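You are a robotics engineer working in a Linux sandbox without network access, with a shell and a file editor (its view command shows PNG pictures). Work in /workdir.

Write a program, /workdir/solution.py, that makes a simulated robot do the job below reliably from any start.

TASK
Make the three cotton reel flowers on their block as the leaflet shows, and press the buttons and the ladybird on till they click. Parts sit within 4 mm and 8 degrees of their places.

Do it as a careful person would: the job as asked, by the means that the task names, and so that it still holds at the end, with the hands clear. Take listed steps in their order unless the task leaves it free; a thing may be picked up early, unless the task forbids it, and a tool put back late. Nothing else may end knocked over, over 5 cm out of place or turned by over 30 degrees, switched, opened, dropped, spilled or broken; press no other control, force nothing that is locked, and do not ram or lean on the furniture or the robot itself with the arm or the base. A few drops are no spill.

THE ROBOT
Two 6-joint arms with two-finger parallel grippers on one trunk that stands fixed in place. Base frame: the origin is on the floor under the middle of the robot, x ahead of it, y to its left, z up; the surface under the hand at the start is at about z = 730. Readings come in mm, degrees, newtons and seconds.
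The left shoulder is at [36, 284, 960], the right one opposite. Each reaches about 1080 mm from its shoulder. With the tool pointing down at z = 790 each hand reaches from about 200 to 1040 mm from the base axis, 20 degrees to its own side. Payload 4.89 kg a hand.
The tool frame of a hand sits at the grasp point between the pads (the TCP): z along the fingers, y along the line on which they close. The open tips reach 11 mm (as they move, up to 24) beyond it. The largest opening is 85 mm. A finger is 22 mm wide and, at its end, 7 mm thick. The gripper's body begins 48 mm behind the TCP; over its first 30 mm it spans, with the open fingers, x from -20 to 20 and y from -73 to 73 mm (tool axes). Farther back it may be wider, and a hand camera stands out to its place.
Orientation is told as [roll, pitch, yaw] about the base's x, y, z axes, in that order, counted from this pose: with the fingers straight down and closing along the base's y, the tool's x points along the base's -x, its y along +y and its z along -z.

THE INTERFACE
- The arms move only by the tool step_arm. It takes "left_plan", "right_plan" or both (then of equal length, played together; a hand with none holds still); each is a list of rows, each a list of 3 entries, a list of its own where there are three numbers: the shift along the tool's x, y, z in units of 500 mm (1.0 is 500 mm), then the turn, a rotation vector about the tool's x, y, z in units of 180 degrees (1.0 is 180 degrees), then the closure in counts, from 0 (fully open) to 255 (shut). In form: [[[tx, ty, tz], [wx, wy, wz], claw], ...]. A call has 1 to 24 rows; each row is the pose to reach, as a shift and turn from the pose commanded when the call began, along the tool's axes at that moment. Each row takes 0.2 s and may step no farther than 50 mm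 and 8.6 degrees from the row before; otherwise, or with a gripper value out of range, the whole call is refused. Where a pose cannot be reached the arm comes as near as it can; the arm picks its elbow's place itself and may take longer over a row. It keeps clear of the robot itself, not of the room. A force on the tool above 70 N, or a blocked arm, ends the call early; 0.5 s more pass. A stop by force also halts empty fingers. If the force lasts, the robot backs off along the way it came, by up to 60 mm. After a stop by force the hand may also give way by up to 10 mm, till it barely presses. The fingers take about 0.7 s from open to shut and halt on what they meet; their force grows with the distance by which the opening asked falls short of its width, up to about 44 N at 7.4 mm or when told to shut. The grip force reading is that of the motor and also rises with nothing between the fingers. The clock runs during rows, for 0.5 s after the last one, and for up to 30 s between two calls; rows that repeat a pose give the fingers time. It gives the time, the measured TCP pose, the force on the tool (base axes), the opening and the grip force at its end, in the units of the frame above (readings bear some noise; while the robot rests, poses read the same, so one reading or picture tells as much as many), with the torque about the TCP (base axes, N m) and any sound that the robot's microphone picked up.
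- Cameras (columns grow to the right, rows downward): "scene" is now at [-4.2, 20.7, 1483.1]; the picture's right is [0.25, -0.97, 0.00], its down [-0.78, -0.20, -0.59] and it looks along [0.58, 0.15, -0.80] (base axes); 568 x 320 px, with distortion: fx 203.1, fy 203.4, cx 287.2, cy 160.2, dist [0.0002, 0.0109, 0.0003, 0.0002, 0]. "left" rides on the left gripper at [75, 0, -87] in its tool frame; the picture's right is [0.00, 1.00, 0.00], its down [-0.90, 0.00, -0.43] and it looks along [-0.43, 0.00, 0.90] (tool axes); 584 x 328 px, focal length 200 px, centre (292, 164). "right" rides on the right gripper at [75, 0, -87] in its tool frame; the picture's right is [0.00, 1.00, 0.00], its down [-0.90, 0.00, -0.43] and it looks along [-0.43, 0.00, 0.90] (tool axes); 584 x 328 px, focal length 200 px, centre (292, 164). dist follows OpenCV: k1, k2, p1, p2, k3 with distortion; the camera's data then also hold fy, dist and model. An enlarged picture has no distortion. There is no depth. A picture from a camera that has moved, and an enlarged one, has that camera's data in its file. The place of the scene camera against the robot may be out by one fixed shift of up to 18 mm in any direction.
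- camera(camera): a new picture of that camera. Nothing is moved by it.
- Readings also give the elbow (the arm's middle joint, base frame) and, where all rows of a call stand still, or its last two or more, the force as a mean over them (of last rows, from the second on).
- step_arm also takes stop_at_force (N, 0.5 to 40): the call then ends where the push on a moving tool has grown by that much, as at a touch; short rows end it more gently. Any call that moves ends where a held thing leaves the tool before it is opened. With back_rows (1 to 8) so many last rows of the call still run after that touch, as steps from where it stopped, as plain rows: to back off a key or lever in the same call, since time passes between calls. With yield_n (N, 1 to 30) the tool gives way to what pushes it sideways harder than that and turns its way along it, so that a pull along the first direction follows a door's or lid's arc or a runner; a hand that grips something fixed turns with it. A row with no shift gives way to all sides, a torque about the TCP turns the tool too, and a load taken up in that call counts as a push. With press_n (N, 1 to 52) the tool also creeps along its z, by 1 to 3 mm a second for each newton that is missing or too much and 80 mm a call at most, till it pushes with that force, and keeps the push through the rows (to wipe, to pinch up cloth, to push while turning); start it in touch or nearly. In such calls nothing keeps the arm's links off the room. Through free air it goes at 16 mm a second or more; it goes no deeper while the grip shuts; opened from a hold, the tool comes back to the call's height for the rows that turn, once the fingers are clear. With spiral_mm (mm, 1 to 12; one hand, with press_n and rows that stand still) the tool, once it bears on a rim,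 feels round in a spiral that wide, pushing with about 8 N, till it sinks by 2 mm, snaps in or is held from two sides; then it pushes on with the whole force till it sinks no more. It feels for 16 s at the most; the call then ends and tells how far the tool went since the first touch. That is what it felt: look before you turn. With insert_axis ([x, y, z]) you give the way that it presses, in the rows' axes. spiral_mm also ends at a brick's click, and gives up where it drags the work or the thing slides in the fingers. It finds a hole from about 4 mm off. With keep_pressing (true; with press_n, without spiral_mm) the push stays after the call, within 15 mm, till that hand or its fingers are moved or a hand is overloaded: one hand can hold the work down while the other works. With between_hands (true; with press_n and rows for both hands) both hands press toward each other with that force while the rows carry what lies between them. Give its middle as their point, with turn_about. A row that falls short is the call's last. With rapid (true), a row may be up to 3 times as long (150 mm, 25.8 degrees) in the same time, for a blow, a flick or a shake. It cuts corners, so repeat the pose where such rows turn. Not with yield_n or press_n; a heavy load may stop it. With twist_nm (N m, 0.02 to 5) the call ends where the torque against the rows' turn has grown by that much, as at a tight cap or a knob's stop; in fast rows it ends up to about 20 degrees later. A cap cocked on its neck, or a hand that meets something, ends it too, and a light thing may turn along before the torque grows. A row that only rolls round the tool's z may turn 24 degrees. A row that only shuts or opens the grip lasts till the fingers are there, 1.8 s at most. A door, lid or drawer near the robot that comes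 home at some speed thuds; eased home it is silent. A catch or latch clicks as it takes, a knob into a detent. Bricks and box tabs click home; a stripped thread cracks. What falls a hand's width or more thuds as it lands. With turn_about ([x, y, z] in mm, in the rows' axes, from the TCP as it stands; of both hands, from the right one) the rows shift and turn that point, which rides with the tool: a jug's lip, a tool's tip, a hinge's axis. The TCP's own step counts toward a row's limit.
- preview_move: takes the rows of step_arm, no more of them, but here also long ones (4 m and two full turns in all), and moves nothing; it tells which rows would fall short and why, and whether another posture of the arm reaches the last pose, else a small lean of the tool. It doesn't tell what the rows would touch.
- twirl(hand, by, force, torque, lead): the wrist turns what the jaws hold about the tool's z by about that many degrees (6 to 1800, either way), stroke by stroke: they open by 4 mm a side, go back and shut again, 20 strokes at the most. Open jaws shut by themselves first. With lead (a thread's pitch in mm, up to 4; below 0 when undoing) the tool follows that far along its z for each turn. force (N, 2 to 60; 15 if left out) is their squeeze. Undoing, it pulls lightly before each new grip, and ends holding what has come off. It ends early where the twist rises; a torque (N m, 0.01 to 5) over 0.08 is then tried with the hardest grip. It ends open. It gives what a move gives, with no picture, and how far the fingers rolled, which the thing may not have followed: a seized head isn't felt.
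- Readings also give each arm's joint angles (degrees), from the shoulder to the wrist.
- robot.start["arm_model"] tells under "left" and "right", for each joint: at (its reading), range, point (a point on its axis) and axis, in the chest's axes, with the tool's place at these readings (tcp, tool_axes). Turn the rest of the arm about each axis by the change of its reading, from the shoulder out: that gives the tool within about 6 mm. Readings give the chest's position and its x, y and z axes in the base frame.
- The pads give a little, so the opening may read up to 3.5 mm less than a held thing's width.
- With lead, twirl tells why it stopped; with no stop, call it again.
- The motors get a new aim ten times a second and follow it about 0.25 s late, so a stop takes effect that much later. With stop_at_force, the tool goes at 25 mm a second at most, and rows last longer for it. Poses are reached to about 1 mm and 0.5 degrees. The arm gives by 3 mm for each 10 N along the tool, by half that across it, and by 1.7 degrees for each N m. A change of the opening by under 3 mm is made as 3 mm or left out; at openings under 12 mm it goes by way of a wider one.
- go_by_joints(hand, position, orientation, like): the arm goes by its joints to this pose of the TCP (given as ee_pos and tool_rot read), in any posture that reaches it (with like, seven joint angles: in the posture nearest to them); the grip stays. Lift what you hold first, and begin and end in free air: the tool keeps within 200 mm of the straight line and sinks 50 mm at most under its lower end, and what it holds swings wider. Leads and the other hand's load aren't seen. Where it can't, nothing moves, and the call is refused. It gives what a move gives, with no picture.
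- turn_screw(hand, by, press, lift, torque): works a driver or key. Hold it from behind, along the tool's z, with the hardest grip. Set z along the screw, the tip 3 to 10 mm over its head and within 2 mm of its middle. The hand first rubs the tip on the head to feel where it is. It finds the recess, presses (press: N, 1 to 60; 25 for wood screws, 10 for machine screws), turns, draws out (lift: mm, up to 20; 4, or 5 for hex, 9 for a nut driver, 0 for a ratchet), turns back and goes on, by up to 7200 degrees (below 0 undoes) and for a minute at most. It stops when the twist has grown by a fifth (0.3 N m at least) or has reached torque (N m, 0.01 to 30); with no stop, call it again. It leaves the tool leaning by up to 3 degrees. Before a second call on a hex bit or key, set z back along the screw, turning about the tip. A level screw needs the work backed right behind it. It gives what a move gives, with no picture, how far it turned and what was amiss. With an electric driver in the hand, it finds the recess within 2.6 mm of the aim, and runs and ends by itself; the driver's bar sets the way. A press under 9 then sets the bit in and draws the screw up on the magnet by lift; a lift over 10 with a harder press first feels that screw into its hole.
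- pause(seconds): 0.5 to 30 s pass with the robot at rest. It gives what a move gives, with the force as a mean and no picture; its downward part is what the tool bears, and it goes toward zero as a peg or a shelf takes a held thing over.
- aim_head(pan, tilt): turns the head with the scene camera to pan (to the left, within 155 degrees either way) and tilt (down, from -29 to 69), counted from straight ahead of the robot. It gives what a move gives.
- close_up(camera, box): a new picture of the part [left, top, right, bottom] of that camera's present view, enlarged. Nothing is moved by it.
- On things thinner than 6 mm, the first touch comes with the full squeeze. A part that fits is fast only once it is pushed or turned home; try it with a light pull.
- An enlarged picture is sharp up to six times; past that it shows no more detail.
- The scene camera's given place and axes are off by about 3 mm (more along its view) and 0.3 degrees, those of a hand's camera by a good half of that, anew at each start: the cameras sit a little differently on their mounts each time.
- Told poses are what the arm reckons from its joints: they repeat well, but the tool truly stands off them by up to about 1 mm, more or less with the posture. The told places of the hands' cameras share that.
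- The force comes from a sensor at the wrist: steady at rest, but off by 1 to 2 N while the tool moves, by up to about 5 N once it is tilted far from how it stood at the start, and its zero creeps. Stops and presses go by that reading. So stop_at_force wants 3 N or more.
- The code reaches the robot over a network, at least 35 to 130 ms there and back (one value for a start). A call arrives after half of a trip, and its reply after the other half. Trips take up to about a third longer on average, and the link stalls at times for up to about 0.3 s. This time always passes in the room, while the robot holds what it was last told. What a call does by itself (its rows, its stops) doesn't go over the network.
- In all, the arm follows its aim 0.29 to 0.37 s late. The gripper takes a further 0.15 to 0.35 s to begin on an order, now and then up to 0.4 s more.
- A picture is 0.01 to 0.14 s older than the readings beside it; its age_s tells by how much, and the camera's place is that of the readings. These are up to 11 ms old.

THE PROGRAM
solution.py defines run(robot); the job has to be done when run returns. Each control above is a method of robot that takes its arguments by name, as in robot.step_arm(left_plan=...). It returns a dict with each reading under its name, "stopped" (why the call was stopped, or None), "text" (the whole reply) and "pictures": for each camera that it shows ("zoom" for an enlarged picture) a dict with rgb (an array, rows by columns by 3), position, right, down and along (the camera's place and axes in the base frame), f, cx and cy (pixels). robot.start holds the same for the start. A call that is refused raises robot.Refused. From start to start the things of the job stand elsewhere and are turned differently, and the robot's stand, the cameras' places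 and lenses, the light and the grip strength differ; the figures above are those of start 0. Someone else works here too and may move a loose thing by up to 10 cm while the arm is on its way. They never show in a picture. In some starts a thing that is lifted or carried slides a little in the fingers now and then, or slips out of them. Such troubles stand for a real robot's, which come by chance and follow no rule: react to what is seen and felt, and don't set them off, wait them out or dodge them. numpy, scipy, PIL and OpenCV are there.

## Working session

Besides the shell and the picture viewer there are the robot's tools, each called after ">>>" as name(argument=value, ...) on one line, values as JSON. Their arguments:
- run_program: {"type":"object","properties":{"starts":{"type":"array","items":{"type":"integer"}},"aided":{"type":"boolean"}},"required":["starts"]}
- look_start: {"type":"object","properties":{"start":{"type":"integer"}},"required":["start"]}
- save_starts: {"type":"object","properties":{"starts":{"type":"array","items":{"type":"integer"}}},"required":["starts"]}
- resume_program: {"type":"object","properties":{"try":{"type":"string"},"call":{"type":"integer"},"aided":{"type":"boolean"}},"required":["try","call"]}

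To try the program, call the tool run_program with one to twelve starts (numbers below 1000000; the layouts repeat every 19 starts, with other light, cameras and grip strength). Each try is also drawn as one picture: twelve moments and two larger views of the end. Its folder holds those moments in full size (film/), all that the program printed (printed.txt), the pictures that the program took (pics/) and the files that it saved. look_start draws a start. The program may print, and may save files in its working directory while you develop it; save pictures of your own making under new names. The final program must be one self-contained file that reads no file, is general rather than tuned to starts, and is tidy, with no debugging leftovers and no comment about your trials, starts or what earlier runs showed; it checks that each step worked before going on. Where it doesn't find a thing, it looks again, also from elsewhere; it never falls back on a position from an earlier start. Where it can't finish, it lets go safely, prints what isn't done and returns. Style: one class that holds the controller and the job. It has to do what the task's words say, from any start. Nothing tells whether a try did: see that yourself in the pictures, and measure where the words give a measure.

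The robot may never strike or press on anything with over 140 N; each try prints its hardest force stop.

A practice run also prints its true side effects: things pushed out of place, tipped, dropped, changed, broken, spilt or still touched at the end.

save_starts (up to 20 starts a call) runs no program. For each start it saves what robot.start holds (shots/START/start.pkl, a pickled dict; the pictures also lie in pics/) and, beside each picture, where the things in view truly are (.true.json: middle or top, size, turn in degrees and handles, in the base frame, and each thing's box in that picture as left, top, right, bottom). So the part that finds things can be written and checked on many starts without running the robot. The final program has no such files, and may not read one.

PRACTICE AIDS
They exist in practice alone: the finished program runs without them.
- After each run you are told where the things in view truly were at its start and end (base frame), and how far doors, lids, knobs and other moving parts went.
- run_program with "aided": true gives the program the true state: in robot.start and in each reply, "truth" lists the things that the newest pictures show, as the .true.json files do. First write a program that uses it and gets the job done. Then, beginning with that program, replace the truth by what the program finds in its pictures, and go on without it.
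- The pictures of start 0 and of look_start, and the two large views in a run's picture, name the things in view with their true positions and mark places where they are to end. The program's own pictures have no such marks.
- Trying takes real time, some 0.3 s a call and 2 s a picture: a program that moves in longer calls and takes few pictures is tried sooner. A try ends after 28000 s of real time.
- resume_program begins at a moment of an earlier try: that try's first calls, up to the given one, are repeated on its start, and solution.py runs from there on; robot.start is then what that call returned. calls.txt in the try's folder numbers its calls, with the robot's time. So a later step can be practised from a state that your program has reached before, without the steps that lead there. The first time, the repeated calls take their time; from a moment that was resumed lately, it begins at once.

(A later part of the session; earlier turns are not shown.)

```bash
cd /workdir && ls && cat build.sh && wc -l src/*.py && cat src/a_geo.py
```

```text
__pycache__
all_truth.txt
build.sh
cal.py
cal0.pkl
cal2.py
cal3.py
dev0.py
dev1.py
dv.py
ed.py
exp
fit_button.pkl
fit_cotton.pkl
fit_orange tin.pkl
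fit_tin.pkl
g2.py
geo.py
lg.sh
main.py
main_old.py
mkres.py
mont.py
o1.txt
o2.txt
pics
runs
shots
solution.py
src
src_v1
src_v2
src_v3
src_v4
src_v5
start0
t_cmp.py
t_col.py
t_ex.py
t_fit.py
t_grip.py
t_leaf.py
t_leaves.py
t_or.py
t_plan.py
t_shape.py
t_state.py
t_sur.py
vlib.py
#!/bin/bash
cd /workdir; cat src/a_geo.py src/b_vis.py src/c_job.py > main.py
if [ "$1" = final ]; then cp main.py solution.py; else cat main.py src/hook.py > solution.py; [ -n "$1" ] && echo "SAB.update($1)" >> solution.py; fi
python3 -m py_compile solution.py && wc -l solution.py
   304 src/a_geo.py
   474 src/b_vis.py
   989 src/c_job.py
    70 src/collect.py
   160 src/core0.py
   161 src/hook.py
    36 src/t1.py
   166 src/vis0.py
    86 src/vis1.py
    82 src/vis2.py
  2528 total
"""Builds the three cotton reel flowers on their block, in the order of the leaflet.

Lengths are in mm and angles in degrees. A pose is a 4 x 4 matrix in the base frame. A part's frame has its
origin in the middle of its underside and z along its axis; the block's frame lies in the middle of its top.
"""
import itertools
from types import SimpleNamespace as Record

import cv2
import numpy as np
from scipy import ndimage
from scipy.optimize import least_squares
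from scipy.spatial.transform import Rotation

# The robot.
SIDES = {"left": 1.0, "right": -1.0}
WIDE, WRIST = 85.0, 242.0
UP = np.array([0.0, 0.0, 1.0])
DOWN = np.diag([-1.0, 1.0, -1.0, 1.0])
CAMERA_PLACE = np.array([75.0, 0.0, -87.3])
CAMERA_TILT = -25.463

# Where a thing lies in the tool's frame while it is looked at, with an empty and with a full hand.
AROUND = np.array([(65, 80, 70), (-20, 0, 70), (65, -80, 70)], float)
PAST = np.array([(35, 78, 70), (35, -78, 70)], float)
ASIDE = np.array([(95, 55, 70), (20, 85, 70)], float)
OVERHEAD = np.array([(20, 0, 70)], float)

# The kit.
BLOCK_HEIGHT, BOARD_HEIGHT, RACK_HEIGHT, STEM_FOOT = 36.0, 8.0, 34.0, 13.0
BLOCK = np.array([125.0, 44.0, BLOCK_HEIGHT])  # half length, half width, height
HOLE_DEPTH, PIN_LENGTH, HUB_HEIGHT, SNAP_TRAVEL = 24.0, 19.0, 12.0, 1.3
PEG = (41.0, -24.0)
CLICKING = ("button", "ladybird")
FLOWERS = ((-82.0, "short", 114.0, "pink", 6), (0.0, "long", 169.0, "purple", 8), (82.0, "medium", 141.0, "orange", 7))
LEAVES = np.array([(f[0] + x, y, 0) for f in FLOWERS for x, y in ((-17.6, 21.1), (15.7, 22.8), (-13.4, -23.8))])
LEAFLET = np.array([(0, -210, 0), (0, 210, 0), (135, 210, 265), (135, -210, 265)], float)
TABLE_TOP = np.array([(x, y, 10) for x in (-350, 240) for y in (-520, 650)], float)
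FAR_WALL, LEFT_WALL, WALL_TOP = 206.0, 595.0, 3000.0
HEADROOM = 210.0  # below this height over the table, the fingers may meet a stem
BOARD = np.array([(x, y, BOARD_HEIGHT) for x, y in ((-140, -100), (-140, 100), (140, 100), (140, -100))])

# Colours are points (log red/green, log blue/green); each hue is a range of directions and a least distance.
WOOD = np.array([0.23, -0.29])
HUES = {"purple": (38, 85, 0.35), "pink": (5, 38, 0.4), "red": (-25, 3, 0.7), "orange": (-65, -35, 0.6),
        "yellow": (-97, -64, 0.6), "green": (-160, -100, 0.2)}
OWN, TIMBER, DARK, UNSEEN = 1, 2, 3, 9
BLEED = 0.25  # how far a picture may well show a colour beyond its true edge


# ---------------------------------------------------------------- geometry

def norm(vector):
    return np.linalg.norm(vector, axis=-1)


def unit(vector):
    return vector / np.maximum(norm(vector), 1e-9)[..., None]


def shift(x=0.0, y=0.0, z=0.0):
    pose = np.eye(4)
    pose[:3, 3] = x, y, z
    return pose


def turn(x=0.0, y=0.0, z=0.0):
    pose = np.eye(4)
    pose[:3, :3] = Rotation.from_rotvec([x, y, z], degrees=True).as_matrix()
    return pose


def carry(pose, points):
    return np.asarray(points, float) @ pose[:3, :3].T + pose[:3, 3]


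def inverse(pose):
    return np.linalg.inv(pose)


def wrap(angle, period=360.0):
    return (angle + period / 2) % period - period / 2


def rotvec(pose):
    return Rotation.from_matrix(pose[:3, :3]).as_rotvec(degrees=True)


def tilt_to(axis):
    """The level rotation vector that tips the vertical over to an axis."""
    return unit(np.cross(UP, axis + 1e-7)) * np.degrees(np.arccos(np.clip(axis[2], -1, 1)))


def split(pose):
    """An orientation as a level tilt that follows a yaw."""
    tilt = tilt_to(pose[:3, 2])
    rest = turn(*-tilt) @ pose
    return tilt, np.degrees(np.arctan2(rest[1, 0], rest[0, 0]))


def upright(pose):
    return shift(*pose[:3, 3]) @ turn(z=split(pose)[1])


def tool(point, yaw, lean=0.0):
    """A tool pose that points down; a lean takes the wrist toward the yaw's direction and raises the camera."""
    return shift(*point) @ turn(z=yaw) @ turn(y=lean) @ DOWN


def ranked(options):
    """The items of (cost, item) pairs that have a finite cost, cheapest first."""
    return sorted((option for option in options if np.isfinite(option[0])), key=lambda option: option[0])


def fingertip(opening):
    """How far the fingertips reach beyond the TCP."""
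    return np.sqrt(57.15 ** 2 - (opening / 2 - 6) ** 2) - 32.85


def hand_spheres(opening):
    """The gripper with its camera as rows of x, y, z, radius in the tool's frame."""
    tip, face = fingertip(opening), opening / 2
    finger = [(x, face + y, tip, 0.7) for x in (-11, 0, 11) for y in (0, 7)]
    finger += [(x, face + 3.5, tip - z, 4.5) for x in (-7.5, 0, 7.5) for z in (4, 12, 22, 32)]
    finger += [(x, face + y, tip - z, r) for x in (-5, 5) for y, z, r in ((8, 19, 9), (12, 33, 12))]
    finger += [(x, face + y, tip - z, 15) for x in (-8, 8) for y, z in ((20, 50), (4, 52))]
    finger += [(x, y, z, 18) for x in (-6, 6) for y, z in ((face / 2 + 40, tip - 72), (56, -78), (22, -64))]
    spheres = [(x, side * y, z, r) for x, y, z, r in finger for side in (-1, 1)]
    spheres += [(0, 0, -63, 18)] + [(0, 0, z, 43) for z in (-106, -130, -160, -190)]
    spheres += [(80, 0, -98, 23), (55, 0, -100, 15)] + [(-41, 0, z, 23) for z in (-88, -104)]
    return np.array(spheres, float)


def prism(pose, top, radius=0.0, half_x=0.0, half_y=0.0):
    """An obstacle that rises from the floor: a rectangle, grown by a radius."""
    yaw = np.arctan2(pose[1, 0], pose[0, 0])
    return [pose[0, 3], pose[1, 3], np.cos(yaw), np.sin(yaw), half_x, half_y, radius, top]


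def gaps(points, prisms):
    """The distance from each point to the nearest prism."""
    x, y, cos, sin, half_x, half_y, radius, top = np.transpose(prisms)
    dx, dy = points[:, :1] - x, points[:, 1:2] - y
    aside = np.hypot(np.maximum(abs(dx * cos + dy * sin) - half_x, 0), np.maximum(abs(dy * cos - dx * sin) - half_y, 0))
    return np.hypot(np.maximum(aside - radius, 0), np.maximum(points[:, 2:] - top, 0)).min(1)


ANY_OPENING = np.unique(np.vstack([hand_spheres(opening) for opening in (0, WIDE / 2, WIDE)]), axis=0)
MOUNT = shift(*CAMERA_PLACE) @ turn(y=CAMERA_TILT) @ turn(z=90)


# ---------------------------------------------------------------- the parts

def solid(points, label=OWN, plane=None):
    """A convex piece of a part; one with a plane is hidden by the main body from behind that plane."""
    return Record(points=np.array(points, float), label=label, plane=plane)


def lathe(profile, count=32):
    angles = np.linspace(0, 2 * np.pi, count, endpoint=False)
    return np.array([(r * np.cos(a), r * np.sin(a), z) for r, z in profile for a in angles])


def facing(z, sign):
    return np.array([0, 0, sign, -sign * z], float)


def bore(radius, z, sign):
    return solid(lathe([(radius, z)], 20), DARK, facing(z, sign))


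def ball(centre, radius):
    return lathe([(radius * np.cos(a), radius * np.sin(a)) for a in np.radians(np.arange(-75, 76, 25))], 12) + centre


def hold(width, height, depth, lean=0.0, side=0.0, cost=0.0, spins=None, slack=4.0, chord=0.0):
    """A grip in the part's frame that puts its axis, or a chord so far off it, at a height so deep behind the fingertips.
    It may be taken at any spin about the axis, or only at the given ones; the fingers stop within the slack of the width."""
    pose = tool((chord, 0, height), 0, lean) @ shift(x=-side, z=depth - fingertip(width))
    return Record(pose=pose, width=width, lean=lean, cost=cost, spins=spins, slack=slack)


def side_holds(width, height, leans, depths, **more):
    """Grips with the corners of the fingers, for a part that lies on its side or back."""
    return [hold(width, height, depth, sign * lean, side, 3 + 6 / (1 + depth) + abs(side) / 5, **more)
            for lean in leans for sign in (1, -1) for depth in depths for side in (-5, 0, 5)]


def button_shape():
    solids = [solid(lathe([(11, 0), (11, 8.9), (9.7, 10.4)])), bore(2.7, 0, -1)]
    return Record(kind="button", colour="yellow", solids=solids, radius=11, height=10.5, period=0, spacing=1.0,
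                  tilts=(0, 30, 60, 90, 120, 150, 180), area=490, breadth=22, standoff=35, play=(0.4, 3),
                  holds=[hold(22, 5, 3), hold(22, 5, 1, cost=3)],
                  turning=side_holds(22, 5, [*range(18, 140, 8), 160, 180], (0, 2, 5)))


def ladybird_shape():
    profile = np.array([(12.2, 0), (12.3, 6.1), (11, 8.9), (9.05, 11.9), (4.8, 14.35)])
    head = ball((0, -10.6, 4.8), 4.6)
    head = head[norm(head[:, :2]) > np.interp(head[:, 2], profile[:, 1], profile[:, 0]) - 0.6]
    solids = [solid(lathe(profile)), solid(head, DARK, np.array([0, -0.95, 0.3, -13])), bore(2.7, 0, -1)]
    for x, y, z in ((4.9, -3.6, 13.6), (8.8, 1.6, 12.3), (4.4, 6.4, 12.95)):
        for spot in np.array([(x, y, z), (-x, y, z)]):
            normal = unit(spot + UP)
            solids.append(solid(ball(spot, 1.45), DARK, np.r_[normal, -normal @ spot]))
    return Record(kind="ladybird", colour="red", solids=solids, radius=12.5, height=14.5, period=360, spacing=1.0,
                  tilts=(0, 32, 90, 120, 150, 180), area=470, breadth=25, standoff=35, play=(0.8, 1.5),
                  holds=[hold(25, 5, 3), hold(25, 5, 1.5, cost=3)],
                  turning=side_holds(25, 4, [*range(18, 140, 8), 160, 180], (0, 2, 5)))


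def flower_shape(colour, count):
    widths = np.array([0.6, 0.92, 1, 0.75, 0.21]) * {6: 6.8, 7: 6.2, 8: 5.8}[count]
    petal = [(r, side * w, z) for r, w, z in zip((8, 13, 18, 24, 29), widths, (1.5, 1.4, 1.9, 3.2, 5.2)) for side in (-1, 1)]
    solids = [solid(carry(turn(z=360 * k / count), petal)) for k in range(count)]
    solids += [solid(lathe([(8.1, 0), (8.1, HUB_HEIGHT)], 20)), bore(2.8, HUB_HEIGHT, 1), bore(2.8, 0, -1)]
    half, turning = 180 * (count // 2) / count, []  # half the angle between the petals that lie farthest apart
    for angle in {half, 180 - half}:
        turning += side_holds(58 * np.sin(np.radians(angle)), 5, [*range(0, 151, 10), 180], (2, 4), slack=24,
                              spins=np.arange(0, 359, 360 / count) - angle, chord=29 * np.cos(np.radians(angle)))
    return Record(kind="flower", colour=colour, solids=solids, radius=29, height=HUB_HEIGHT, period=360 / count,
                  spacing=1.5, tilts=(0, 20, 50, 130, 162, 180), area=1200, breadth=49, standoff=35, play=(1.5, 1.5),
                  holds=[hold(16, 9, 3.2), hold(16, 9, 2, 12, cost=4), hold(16, 9, 2, -12, cost=4)], turning=turning)


def reel_shape(colour):
    solids = [solid(lathe([(14.6, 4), (14.6, 36)])),
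              solid(lathe([(16, 36), (16, 40)]), TIMBER, facing(36, 1)), bore(4.4, 38.3, 1),
              solid(lathe([(16, 0), (16, 4)]), TIMBER, facing(4, -1)), bore(4.4, 1.7, -1)]
    holds = [hold(31, 27, depth, lean, cost=abs(lean - 58) / 6 + (13 - depth) / 4) for lean in (52, 58, 66) for depth in (13, 8)]
    turning = side_holds(31, 20, (45, 55), (8,)) + [hold(31, 30, depth, lean, cost=9 - depth / 4)
                                                    for lean in (0, 20, -20, 40, 75, 90) for depth in (8, 2)]
    return Record(kind="reel", colour=colour, solids=solids, radius=16, height=40, period=0, spacing=1.3,
                  tilts=(0, 20, 90), area=600, breadth=28, standoff=50, play=(1, 1.5), holds=holds, turning=turning)


def stem_shape(length):
    shoulder = length - PIN_LENGTH
    solids = [solid(lathe([(4, 0), (4, shoulder)], 20)),
              solid(lathe([(2.5, shoulder), (2.5, length - 1.5), (1.5, length)], 20), TIMBER, facing(shoulder, 1))]
    holds = [hold(8, length - 36, 18)] + [
        hold(8, height, depth, lean, side, 3 + 6 / (1 + depth) + abs(side) / 5 + (length - height) / 25)
        for height in np.arange(length - 35, 55, -20) for lean in (56, 64, 72) for depth in (0, 1.5) for side in (0, -5, 5)]
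    turning = [hold(8, height, 1.5, lean, cost=abs(height - length / 2) / 15 + abs(lean - 90) / 10)
               for height in np.arange(2, shoulder, 12) for lean in (70, 90, 110)]
    return Record(kind="stem", colour="green", solids=solids, radius=4, height=length, period=0, spacing=1.2,
                  standoff=70, play=(0.3, 1), holds=holds, turning=turning)


def leaflet_steps():
    """The parts in the order of fitting: each with its seat on the block, how far above the seat it
    starts to engage, and the part that shows where that is."""
    def part(name, shape, seat, entry, guide=None):
        return Record(name=name, shape=shape, seat=seat, entry=entry, guide=guide, placed=False, done=False,
                      askew=False, loose=shape.kind in CLICKING, tries=0, trims=0, tried=[])
    columns = []
    for x, size, length, colour, petals in FLOWERS:
        tip = length - HOLE_DEPTH
        stem = part(f"{size} stem", stem_shape(length), shift(x, 0, -HOLE_DEPTH), HOLE_DEPTH)
        reel = part(f"{colour} reel", reel_shape(colour), shift(x), tip, stem)
        flower = part(f"{colour} flower", flower_shape(colour, petals), shift(x, 0, tip - PIN_LENGTH), PIN_LENGTH, stem)
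        stub = PIN_LENGTH - HUB_HEIGHT
        button = part(f"button on the {colour} flower", button_shape(), shift(x, 0, tip - stub), stub, flower)
        columns.append((stem, reel, flower, button))
    return [part("ladybird", ladybird_shape(), shift(*PEG), 6.0)] + [part for step in zip(*columns) for part in step]


def middle_of(shape, pose):
    return carry(pose, (0, 0, shape.height / 2))


def spine_of(shape, pose):
    return carry(pose, np.outer(np.linspace(0, shape.height, 15), UP))


def way_out(pose):
    """The direction in which a part is lifted: along its axis if it stands, else straight up."""
    return pose[:3, 2] if pose[2, 2] > 0.7 else UP


def from_side(grip):
    return grip[2, 2] > -0.9


def fingertips_on(point, away, camera_side, lean, overlap=22.0):
    """The tool pose that lays the ends of the shut fingers on a point and reaches so far over it. They lean the way
    they are to pull, with the camera ahead or behind."""
    yaw = np.degrees(np.arctan2(away[1], away[0])) + 90 * (1 + camera_side)
    return tool(point, yaw, -camera_side * lean) @ shift(x=camera_side * (11 - overlap), z=-fingertip(0))


def rolling_strokes(centre, radius, away, camera_side, lean=15.0):
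    """Pairs of tool poses between which the shut fingertips roll a cylinder away from a wall, each with the distance
    gained so far. The tips reach over the cylinder only as far as it has made room."""
    sin, cos = np.sin(np.radians(lean)), np.cos(np.radians(lean))
    normal, slope = away * sin + UP * cos, away * cos - UP * sin
    strokes, gained = [], 0.0
    while gained < 35:
        overlap = min((radius * (1 + sin) + gained - 1) / cos, 19)
        start = fingertips_on(centre + gained * away + radius * normal, away, camera_side, lean, overlap)
        gained += overlap - 1
        strokes.append((start, shift(*(overlap - 1) * (away + slope)) @ start, gained))
    return strokes
```

```bash
cd /workdir && cat src/b_vis.py
```

```text
# ---------------------------------------------------------------- pictures

def camera_of(picture):
    pose = shift(*picture["position"])
    pose[:3, :3] = Rotation.from_matrix(np.c_[picture["right"], picture["down"], picture["along"]]).as_matrix()
    return Record(pose=pose, focal=picture["f"], centre=np.array([picture["cx"], picture["cy"]]) - 0.5)


def make_view(picture):
    """A picture as log brightness and log colour ratios, with its camera and a mask of where its sight is open."""
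    logs = np.log(cv2.GaussianBlur(picture["rgb"].astype(np.float32), (0, 0), 0.9) + 5)
    return Record(**vars(camera_of(picture)), light=logs.mean(2), tint=logs[..., ::2] - logs[..., 1:2], maps={},
                  open=np.ones(logs.shape[:2], np.uint8))


def depth_of(view, points):
    return (points - view.pose[:3, 3]) @ view.pose[:3, 2]


def project(view, points):
    local = (points - view.pose[:3, 3]) @ view.pose[:3, :3]
    return local[..., :2] / np.maximum(local[..., 2:], 1) * view.focal + view.centre


def rays(view, pixels):
    flat = (np.asarray(pixels, float) - view.centre) / view.focal
    return unit(np.concatenate([flat, np.ones_like(flat[..., :1])], -1) @ view.pose[:3, :3].T)


def at_height(view, pixels, height):
    along, eye = rays(view, pixels), view.pose[:3, 3]
    return eye + along * (height - eye[2]) / np.minimum(along[..., 2:], -0.02)


def meeting_point(views, pixels):
    across = [np.eye(3) - np.outer(ray, ray) for ray in map(rays, views, pixels)]
    return np.linalg.solve(sum(across), sum(a @ view.pose[:3, 3] for a, view in zip(across, views)))


def sample(image, pixels):
    return ndimage.map_coordinates(image, [pixels[..., 1], pixels[..., 0]], order=1, mode="nearest")


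def blank(image, view, points):
    cv2.fillConvexPoly(image, cv2.convexHull(np.clip(project(view, points), -4000, 4000).astype(np.int32)), 0)


def colour_cast(views):
    """By how much the wood in the middle of these views differs from its true colour."""
    tints = np.concatenate([view.tint[60:220, 150:430].reshape(-1, 2) for view in views])
    wood = tints[(tints[:, 0] > 0.1) & (tints[:, 1] < -0.1)]
    return (np.median(wood, 0) - WOOD if len(wood) else np.zeros(2)).astype(np.float32)


def likeness(view, colour):
    """Positive where a view shows the colour."""
    if colour not in view.maps:
        low, high, least = HUES[colour]
        low, high = np.radians([low, high])
        red, blue = view.tint[..., 0], view.tint[..., 1]
        if colour in ("orange", "yellow"):  # wood in shadow comes close to these
            least += np.interp(view.light, (3.0, 4.0, 4.5, 5.0), (0.28, 0.19, 0, -0.1))
        sides = np.minimum(blue * np.cos(low) - red * np.sin(low), red * np.sin(high) - blue * np.cos(high))
        view.maps[colour] = np.minimum(np.hypot(red, blue) - least, 3 * sides).astype(np.float32)
    return view.maps[colour]


def clumps(view, colour, height, free=True, gap=0.0):
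    """The patches of a colour, joined across small gaps, measured as if they lay at a height."""
    strength = likeness(view, colour)
    mask = (strength > 0) & (np.asarray(free) > 0)
    drop = view.pose[2, 3] - height
    if gap:
        mask = ndimage.binary_opening(mask, np.ones((2, 2)))
    labels = ndimage.label(ndimage.maximum_filter(mask, 2 * int(gap * view.focal / drop / 2) + 1))[0] * mask
    found = []
    for number, box in enumerate(ndimage.find_objects(labels), 1):
        pixels = np.argwhere(labels[box] == number)[:, ::-1] + (box[1].start, box[0].start)
        if len(pixels) < 10:
            continue
        points = at_height(view, pixels, height)
        areas = depth_of(view, points) ** 3 / view.focal ** 2 / drop
        middle = areas @ points / areas.sum()
        across = unit(np.cross(UP, middle - view.pose[:3, 3] + 1e-6))
        found.append(Record(view=view, colour=colour, points=points, middle=middle, pixel=project(view, middle),
                            area=areas.sum(), breadth=np.ptp(points @ across),
                            box=cv2.minAreaRect(points[:, :2].astype(np.float32)),
                            vivid=np.percentile(strength[pixels[:, 1], pixels[:, 0]], 90),
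                            cut=pixels.min() == 0 or (pixels.max(0) + 1 == mask.shape[::-1]).any()))
    return found


# ---------------------------------------------------------------- the block and the room

def whole_leaves(view, height):
    """The leaves painted on the block that a close view shows in full."""
    leaves = [leaf for leaf in clumps(view, "green", height) if 85 < leaf.area < 140 and max(leaf.box[1]) < 30 and not leaf.cut]
    usual = np.percentile([leaf.area for leaf in leaves] or [1], 65)
    return [leaf for leaf in leaves if abs(leaf.area / usual - 1) < 0.07]


def match_leaves(leaves, known=None, slack=4.0):
    """The block pose that explains most of these leaves, and about how many it explains. The pattern nearly
    repeats itself, so a known pose is only given up for a clearly better one that faces the same way."""
    spots = np.array([complex(*leaf.middle[:2]) for leaf in leaves] or [np.inf])
    model = LEAVES[:, 0] + 1j * LEAVES[:, 1]

    def explained(middle, spin):
        return np.maximum(1 - (abs((middle + spin * model)[:, None] - spots).min(1) / slack / 2) ** 2, 0).sum()

    best, most, bar = known, 0, 0
    if known is not None:
        most = explained(complex(*known[:2, 3]), complex(*known[:2, 0]))
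        bar = most + 1.8
    for (a, b), (c, d) in itertools.product(itertools.combinations(spots, 2), itertools.permutations(model, 2)):
        if abs(c - d) > 60 and abs(abs(a - b) - abs(c - d)) < slack:
            spin = np.exp(1j * np.angle((a - b) / (c - d)))
            middle = (a + b - spin * (c + d)) / 2
            score = explained(middle, spin)
            if score > bar and (known is None or (spin / complex(*known[:2, 0])).real > 0):
                best = shift(middle.real, middle.imag, leaves[0].middle[2]) @ turn(z=np.degrees(np.angle(spin)))
                most = bar = score
    return best, most


def pair_leaves(leaves, block, slack):
    """Each leaf that lies near one of the block's, with that one's place on the block."""
    distances = [norm(carry(block, LEAVES) - leaf.middle) for leaf in leaves]
    return [(leaf, LEAVES[d.argmin()]) for leaf, d in zip(leaves, distances) if d.min() < slack]


def leaf_misses(pairs, block):
    return np.ravel([(at_height(leaf.view, leaf.pixel, block[2, 3]) - carry(block, place))[:2] for leaf, place in pairs])


def mosaic(tiles, table, grain=1.5):
    """Joins views taken from one place into a single one that looks straight down."""
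    pose = shift(*tiles[0].pose[:3, 3]) @ turn(z=-90) @ turn(x=180)
    view = Record(pose=pose, focal=(pose[2, 3] - table) / grain, centre=np.zeros(2), maps={})
    view.centre = -project(view, np.array([1000, 880, table]))
    points = at_height(view, np.dstack(np.meshgrid(np.arange(1400 // grain), np.arange(800 // grain))), table)
    joined, best = np.zeros(points.shape, np.float32), np.zeros(points.shape[:2])
    for tile in tiles:
        pixels = project(tile, points).astype(np.float32)
        margin = np.minimum(pixels, np.array(tile.light.shape[::-1]) - 1 - pixels).min(2)
        better = margin > best
        joined[better] = cv2.remap(np.dstack([tile.light, tile.tint]), pixels, None, cv2.INTER_LINEAR)[better]
        best = np.maximum(best, margin)
    view.light, view.tint = joined[..., 0], joined[..., 1:]
    return view


def paleness(view):
    """+1 on paper and boards, -1 on wood, 0 where it is too dark to tell."""
    return (np.clip((0.2 - view.tint @ unit(WOOD)) / 0.1, -1, 1) * (view.light > 3.3)).astype(np.float32)


def border(corners, counts, inset):
    """Points so far inside a flat outline, so many along each of its sides."""
    sides = zip(corners, np.roll(corners, -1, 0), np.roll(corners, -2, 0), counts)
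    return np.vstack([np.linspace(a, b, count + 2)[1:-1] + inset * unit(c - b) for a, b, c, count in sides])


def best_placing(view, image, inner, outer, xs, ys, table):
    """The level pose at which an image is highest at the inner points and lowest at the outer ones."""
    points = np.vstack([inner, outer])
    signs = np.r_[np.ones(len(inner)) / len(inner), -np.ones(len(outer)) / len(outer)]
    axes = xs, ys, np.arange(-12, 13, 4)
    for blur, step in ((4, 2.5), (1.5, 0.8), (1, 0)):
        x, y, yaw = (grid.reshape(-1, 1) for grid in np.meshgrid(*axes))
        level = (points[:, 0] + 1j * points[:, 1]) * np.exp(1j * np.radians(yaw)) + x + 1j * y
        world = np.dstack([level.real, level.imag, np.broadcast_to(points[:, 2] + table, level.shape)])
        k = (sample(cv2.GaussianBlur(image, (0, 0), blur), project(view, world)) @ signs).argmax()
        axes = [values[k, 0] + np.arange(-4, 5) * step * scale for values, scale in ((x, 1), (y, 1), (yaw, 0.4))]
    return shift(x[k, 0], y[k, 0], table) @ turn(z=yaw[k, 0])


def find_leaflet(view, table):
    """The pose of the middle of the leaflet's lower edge."""
    foot = np.vstack([LEAFLET[:2], LEAFLET[[1, 0]] + 0.35 * (LEAFLET[2] - LEAFLET[1])])
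    inner = np.vstack([border(foot, (16, 7, 0, 7), 5), border(foot, (10, 0, 0, 0), 45)])
    outer = border(foot, (16, 7, 0, 7), -5)
    return best_placing(view, paleness(view), inner, outer, np.arange(450, 860, 8), np.arange(-150, 450, 8), table)


def find_boards(view, leaflet):
    image = paleness(view)
    blank(image, view, carry(leaflet, LEAFLET))
    inner = np.vstack([border(BOARD, (7, 9, 7, 9), 6), border(BOARD, (3, 3, 3, 3), 50)])
    outer = border(BOARD, (7, 9, 7, 9), -6)
    x, y, table = leaflet[:3, 3]
    return [best_placing(view, image, inner, outer, np.arange(x - 270, x - 20, 8), y + side * np.arange(150, 420, 8), table)
            for side in SIDES.values()]


def table_mask(view, leaflet):
    """Where a view shows the table, less the leaflet."""
    outside = np.ones(view.light.shape, np.uint8)
    blank(outside, view, carry(leaflet, TABLE_TOP))
    mask = 1 - outside
    blank(mask, view, carry(leaflet, LEAFLET * (1, 1.02, 1) - (4, 0, 0)))
    return mask


def size_up(clump, table):
    """Gives a clump its rough middle, its length if it is a stem, and the prism that keeps the hand off it."""
    view, eye = clump.view, clump.view.pose[:3, 3]
    (x, y), (long, short), angle = clump.box
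    lying = shift(x, y) @ turn(z=angle), 4, long / 2, short / 2
    clump.foot, clump.length = None, max(long, short) + PIN_LENGTH
    if clump.area > 4000:
        clump.prism = prism(lying[0], table + 70, *lying[1:])
    elif clump.colour == "green":
        points = at_height(view, project(view, clump.points), table + RACK_HEIGHT)
        spans = norm((points - eye)[:, :2])
        clump.prism = prism(lying[0], table + 20, *lying[1:])
        if clump.breadth < 16:  # it points away from the camera, as an upright thing does
            clump.foot = points[spans < spans.min() + 8].mean(0)
            top = eye[2] - (eye[2] - clump.foot[2]) * (spans.min() + 8) / spans.max() + PIN_LENGTH
            clump.length = top - (clump.foot[2] - 20)
            clump.middle = np.r_[clump.foot[:2], (top + clump.foot[2]) / 2]
            clump.prism = prism(shift(*clump.foot), top + 8, 10)
    elif clump.colour not in ("red", "yellow") and clump.breadth < 37:
        clump.middle = at_height(view, clump.pixel, table + 22)
        clump.prism = prism(shift(*clump.middle), table + 52, 24)
    else:
        clump.prism = prism(shift(*clump.middle), table + 28, max(clump.breadth / 2 + 6, 15))
    return clump


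def covers(clump, point):
    """Whether a clump lies over a point, as its view shows them."""
    return norm(project(clump.view, clump.points) - project(clump.view, point)).min() < 7


def unlikeness(clump, shape):
    """How badly a clump suits a shape; up to about 1 for the part itself. A lying stem may be partly hidden."""
    if clump.colour != shape.colour or clump.area > 4000:
        return np.inf
    if shape.kind == "stem":
        return 0.3 if clump.foot is None else np.tanh(abs(clump.length - shape.height) / 50)
    return abs(np.log(clump.area / shape.area)) + 2 * abs(np.log(max(clump.breadth, 1) / shape.breadth))


# ---------------------------------------------------------------- fitting parts to pictures

def draw(shape, pose, view, scale=1.0):
    """Paints a shape's labels as the view would show them; also gives each solid's outline."""
    eye = np.r_[carry(inverse(pose), view.pose[:3, 3]), 1]
    behind = [piece.plane is not None and piece.plane @ eye < 0 for piece in shape.solids]
    order = [p for p, b in zip(shape.solids, behind) if b][::-1] + [p for p, b in zip(shape.solids, behind) if not b]
    labels, outlines = np.zeros((np.array(view.light.shape) * scale).astype(int), np.uint8), []
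    for piece in order:
        pixels = (project(view, carry(pose, piece.points)) + 0.5) * scale - 0.5
        hull = cv2.convexHull(pixels.astype(np.float32), returnPoints=False)[:, 0]
        cv2.fillConvexPoly(labels, np.round(np.clip(pixels[hull], -4000, 4000) * 16).astype(np.int32), piece.label, shift=4)
        outlines.append((piece.label, piece.points[hull]))
    labels[cv2.resize(view.open, labels.shape[::-1], interpolation=cv2.INTER_NEAREST) == 0] = UNSEEN
    return labels, outlines


def outline_points(shape, pose, view):
    """Points on a shape's visible outlines: their pixels, outward normals and the labels on either side."""
    labels, outlines = draw(shape, pose, view)
    points, onward, inner = [], [], []
    for label, loop in outlines:
        loop = np.vstack([loop, loop[:1]])
        length = np.r_[0, np.cumsum(norm(np.diff(loop, axis=0)))]
        marks = np.arange(0.5, length[-1] - 0.5, shape.spacing)
        before, here, after = (np.stack([np.interp(marks + d, length, c) for c in loop.T], 1) for d in (-0.4, 0, 0.4))
        points.append(here)
        onward.append(here + after - before)
        inner.append(np.full(len(marks), label))
    points, onward, inner = np.vstack(points), np.vstack(onward), np.concatenate(inner)
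    pixels = project(view, carry(pose, points))
    normal = unit(project(view, carry(pose, onward)) - pixels) @ [[0, -1], [1, 0]]
    inside, outer = (ndimage.map_coordinates(labels, (pixels + d * normal).T[::-1], order=0, cval=UNSEEN) for d in (-1.6, 2.2))
    keep = (inside == inner) & (outer != inner) & (outer != UNSEEN)
    return [values[keep] for values in (points, pixels, normal, inner, outer)]


def find_edges(shape, pose, view, reach):
    """Pairs the outline points with the nearest edge of the right kind in the picture."""
    points, pixels, normal, inner, outer = outline_points(shape, pose, view)
    if not len(points):
        return None
    size = np.maximum(depth_of(view, carry(pose, points)), 20) / view.focal
    span, rim = np.ceil((reach + 1.5) / np.median(size)) + 1, int(1.5 / np.median(size))
    steps = np.arange(-span, span + 0.1, 0.5)
    track = pixels[:, None] + steps[:, None] * normal[:, None]
    own = sample(likeness(view, shape.colour), track)
    profiles = -own, sample(view.light, track), sample(view.tint[..., 0], track), sample(view.tint[..., 1], track)
    fading, light, red, blue = (6 * ndimage.gaussian_filter1d(p, 1.5, order=1, mode="nearest") for p in profiles)
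    change = np.sqrt(light ** 2 / 3 + red ** 2 + blue ** 2)
    behind, beyond = (ndimage.maximum_filter1d(own, 2 * rim + 1, origin=origin) > -0.05 for origin in (rim, -rim))
    leaving, entering = (np.sqrt(change * np.clip(sign * fading, 0, change)) for sign in (1, -1))
    strength = np.select([(inner == OWN)[:, None], (inner == DARK)[:, None], (outer == OWN)[:, None]],
                         [leaving * behind, light / 2, entering * beyond], change)
    peak = (strength * np.exp(-0.5 * (steps * size[:, None] / reach) ** 2))[:, 3:-3].argmax(1) + 3
    left, top, right = (strength[np.arange(len(peak)), peak + d] for d in (-2, 0, 2))
    offset = steps[peak] + np.clip((right - left) / np.maximum(4 * top - 2 * left - 2 * right, 1e-6), -1, 1)
    return Record(view=view, points=points, normal=normal * size[:, None], found=pixels + offset[:, None] * normal,
                  weight=np.clip(top / 0.12 - 0.3, 0, 1), coloured=inner == OWN)


def edge_misses(edges, pose, bleed=0.0):
    """How far each outline point lies outside its edge, where the colour bleeds outward by so much."""
    return np.concatenate([((project(e.view, carry(pose, e.points)) - e.found) * e.normal).sum(1) + bleed * e.coloured
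                           for e in edges])


def refine(shape, pose, views, reach=3.0, spread=(20, 20, 20, 60, 60, 60), pivot=None, start=(0,) * 6):
    """Moves a pose till the shape's outlines lie on the pictures' edges; gives it with the share of them that do.
    The spread says how far it may well be off, along and about the pivot's axes, and the start where to begin."""
    pivot = pose @ shift(z=shape.height / 2) if pivot is None else pivot
    rest, change, prior = inverse(pivot) @ pose, np.r_[start, 0.0], 1.0 / np.square([*spread, BLEED])

    def moved(by):
        return pivot @ shift(*by[:3]) @ turn(*by[3:6]) @ rest

    def misses(by):
        return edge_misses(edges, moved(by), by[6])

    for within in np.geomspace(reach, 0.5, 5 if reach <= 3 else 7):
        edges = [e for e in (find_edges(shape, moved(change), view, within) for view in views) if e]
        if not edges:
            return pose, 0.0
        weight = np.concatenate([e.weight for e in edges])
        for _ in range(4):
            error = misses(change)
            slope = np.stack([misses(change + 0.01 * d) - error for d in np.eye(7)], 1) / 0.01
            trusted = slope.T * weight / (1 + (4 * error / within) ** 2)
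            change = change - np.linalg.solve(trusted @ slope + np.diag(prior), trusted @ error + prior * change)
    return moved(change), float(np.mean(weight * (abs(misses(change)) < 0.45)))


def contrast(view, inner, outer):
    """How much a view's colour at some points differs from that at others."""
    layers = view.light, view.tint[..., 0], view.tint[..., 1]
    return norm(np.array([np.median(sample(layer, project(view, inner))) - np.median(sample(layer, project(view, outer)))
                          for layer in layers]))


def hole_below(shape, pose, views):
    """Positive if a button's hole is in the face that this pose takes for its underside."""
    votes = 0.0
    for view, (z, sign) in itertools.product(views, ((0, -1), (shape.height, 1))):
        slant = sign * unit(view.pose[:3, 3] - carry(pose, z * UP)) @ pose[:3, 2]
        centre, ring = (carry(pose, lathe([(radius, z)])) for radius in (1.2, 5))
        votes += sign * max(slant - 0.15, 0) * (0.3 - contrast(view, centre, ring))
    return votes


def pin_contrast(shape, pose, views):
    """How clearly the views show a pin where this pose of a stem has it."""
    pin = carry(pose, np.outer(shape.height - np.arange(3, PIN_LENGTH - 5), UP))
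    sides = [6 * unit(np.cross(pose[:3, 2], view.pose[:3, 3] - pin[0])) for view in views]
    return sum(min(contrast(view, pin, pin + side), contrast(view, pin, pin - side)) for view, side in zip(views, sides))


def screen(view, block, fitted, shape, near):
    """Closes a view's sight where the block or a fitted part may hide a loose part, or be taken for it."""
    eye, box = view.pose[:3, 3], np.array(list(itertools.product((-1, 1), (-1, 1), (0, -1)))) * BLOCK
    points = carry(inverse(block), [eye, near]) + UP * BLOCK[2] / 2
    if not ((points > BLOCK * (1, 1, 0.5)).all(0) | (points < -BLOCK).all(0)).any():
        blank(view.open, view, carry(block, box))
    for part in fitted:
        seat = block @ part.seat
        if part.shape.colour == shape.colour or norm(middle_of(part.shape, seat) - eye) < norm(near - eye):
            for piece in part.shape.solids:
                blank(view.open, view, carry(seat, piece.points * (1.1, 1.1, 1)))


def patch(shape, view, near, scale):
    """The mask of the shape's colour round a place, reduced by a scale."""
    mask = cv2.resize(likeness(view, shape.colour) * view.open, None, fx=scale, fy=scale, interpolation=cv2.INTER_AREA) > 0
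    labels, count = ndimage.label(mask)
    if not count:
        return None
    numbers = np.arange(1, count + 1)
    middles = np.array(ndimage.center_of_mass(mask, labels, numbers))[:, ::-1]
    reach = np.hypot(shape.radius, shape.height / 2) * scale * view.focal / depth_of(view, near)
    nearness = np.exp(-(norm(middles - project(view, near) * scale) / reach) ** 2)
    chief = np.argmax(ndimage.sum(mask, labels, numbers) * nearness)
    return np.isin(labels, numbers[norm(middles - middles[chief]) < reach])


def search(shape, views, near, scale=0.3):
    """Finds the pose of a compact part from several views, whichever way it lies; gives it with its quality."""
    showing = [(view, mask) for view in views for mask in [patch(shape, view, near, scale)] if mask is not None]
    if len(showing) < 2:
        return None, 0.0
    largest = max(mask.sum() for _, mask in showing)
    showing.sort(key=lambda pair: -pair[1].sum())
    coloured, masks = zip(*showing[:2], *(pair for pair in showing[2:] if pair[1].sum() > largest / 5))
    middles = [np.argwhere(mask).mean(0)[::-1] for mask in masks]
    middle = meeting_point(coloured, [(m + 0.5) / scale - 0.5 for m in middles])

    def overlap(pose):
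        shares, aims = [], []
        for view, mask, seen in zip(coloured, masks, middles):
            pixels = np.argwhere(draw(shape, pose, view, scale)[0] == OWN)[:, ::-1]
            slide = seen - pixels.mean(0) if len(pixels) else np.zeros(2)
            common = sample(mask.astype(np.float32), pixels + slide).sum()
            shares.append(common / (len(pixels) + mask.sum() - common))
            aims.append(project(view, middle_of(shape, pose)) + slide / scale)
        return np.mean(shares), shift(*meeting_point(coloured, aims) - middle_of(shape, pose)) @ pose

    def best_spin(pose, step):
        return max((overlap(pose @ turn(z=spin)) for spin in np.arange(0, shape.period or 1, step)), key=lambda o: o[0])

    results = []
    for tilt in shape.tilts:
        headings = range(0, 360 if tilt % 180 else 1, 20 if tilt == 90 else 45)
        guesses = [shift(*middle) @ turn(z=heading) @ turn(y=tilt) @ shift(z=-shape.height / 2) for heading in headings]
        pose = max((best_spin(guess, min(shape.period / 5, 30) or 1) for guess in guesses), key=lambda o: o[0])[1]
        pose, share = refine(shape, pose, views)
        if shape.kind == "ladybird":
            pose, share = refine(shape, best_spin(pose, 10)[1], views)
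        results.append((pose, share * overlap(pose)[0]))
    pose, quality = max(results, key=lambda result: result[1])
    if shape.kind == "button" and hole_below(shape, pose, views) < 0:
        pose = refine(shape, pose @ shift(z=shape.height) @ turn(y=180), views)[0]
    return pose, quality


def trace_stem(shape, views, near, table, grain=2.5):
    """Finds a standing or lying stem from the space that is green in every view; gives its pose and quality."""
    def greenness(points):
        return np.mean([sample(np.pad(likeness(view, "green"), 1), project(view, points) + 1) > 0 for view in views], 0)

    axes = [np.arange(-90, 91, grain) + near[0], np.arange(-90, 91, grain) + near[1], np.arange(0, 200, grain) + table]
    grid = np.stack(np.meshgrid(*axes, indexing="ij"), -1)
    labels, count = ndimage.label(greenness(grid) == 1, np.ones((3, 3, 3)))
    bodies = [body for body in (grid[labels == n] for n in range(1, count + 1)) if norm(np.ptp(body, axis=0)) > 35]
    shaft, results = int(shape.height - PIN_LENGTH), [(None, 0.0)]
    for body in sorted(bodies, key=lambda b: norm(b - near).min())[:3]:
        middle = body.mean(0)
        axis = np.linalg.svd(body - middle, full_matrices=False)[2][0]
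        axis *= np.copysign(1, axis[2])
        if axis[2] > 0.97:  # a stem that stands is told by its height, since a hole may hide its foot
            foot = middle + axis * (((body - middle) @ axis).max() - shaft)
            if abs(foot[2] - table - STEM_FOOT) < 14:
                pose = shift(*foot[:2], table + STEM_FOOT) @ turn(*tilt_to(axis))
                results.append(refine(shape, pose, views, 5.0, (20, 20, 0.2, 60, 60, 0.01)))
            continue
        line = middle + np.outer(np.arange(-shaft, shaft), axis)
        green = greenness(line)
        match = np.correlate(green, np.pad(np.ones(shaft), 12, constant_values=-1), "same") / shaft
        if match.max() > 0.55 and (green > 0.5).sum() < shaft + 20:
            senses = [shift(*line[match.argmax()]) @ turn(*tilt_to(way)) @ shift(z=-shaft / 2) for way in (axis, -axis)]
            senses = [refine(shape, pose, views, 6.0)[0] for pose in senses]
            rough = max(senses, key=lambda pose: pin_contrast(shape, pose, views))
            results += [refine(shape, rough @ shift(z=z), views) for z in (0, -6, 6)]
    return max(results, key=lambda result: result[1])


def fit_held(shape, pose, grip, view):
    """The pose of a held part and its share. It may have turned between the pads or slid along its axis.
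    A long slide, or a swing of a stem that is held from the side, is believed only if it suits clearly better."""
    pinch = np.clip(carry(grip, (0, 0, 22))[2], 0, shape.height)
    pivot = pose @ turn(z=np.degrees(np.arctan2(-grip[0, 1], grip[1, 1]))) @ shift(z=pinch)
    swings = [(1, 0)] + [(8, angle) for angle in range(-24, 25, 4) if shape.kind == "stem" and from_side(grip)]
    fits = []
    for z, (play, swing), spin in itertools.product((0, 3.5, -3.5), swings, (0, 15, -15) if shape.period else (0,)):
        spread = shape.play[0], 1, shape.play[1], 0.4, play, 12 if shape.period else 0.01
        seen, share = refine(shape, pose, [view], 2.5, spread, pivot, (0, 0, z, 0, swing, spin))
        fits.append((seen, share - 0.1 * (play > 1)))
    for z in np.arange(-7, -30, -3.5) if shape.kind == "reel" else ():
        seen, share = refine(shape, shift(z=z) @ pose, [view], 2.5, (1, 1, 2, 0.4, 1, 0.01), shift(z=z) @ pivot)
        fits.append((seen, share - 0.15))
    return max(fits, key=lambda fit: fit[1])
```

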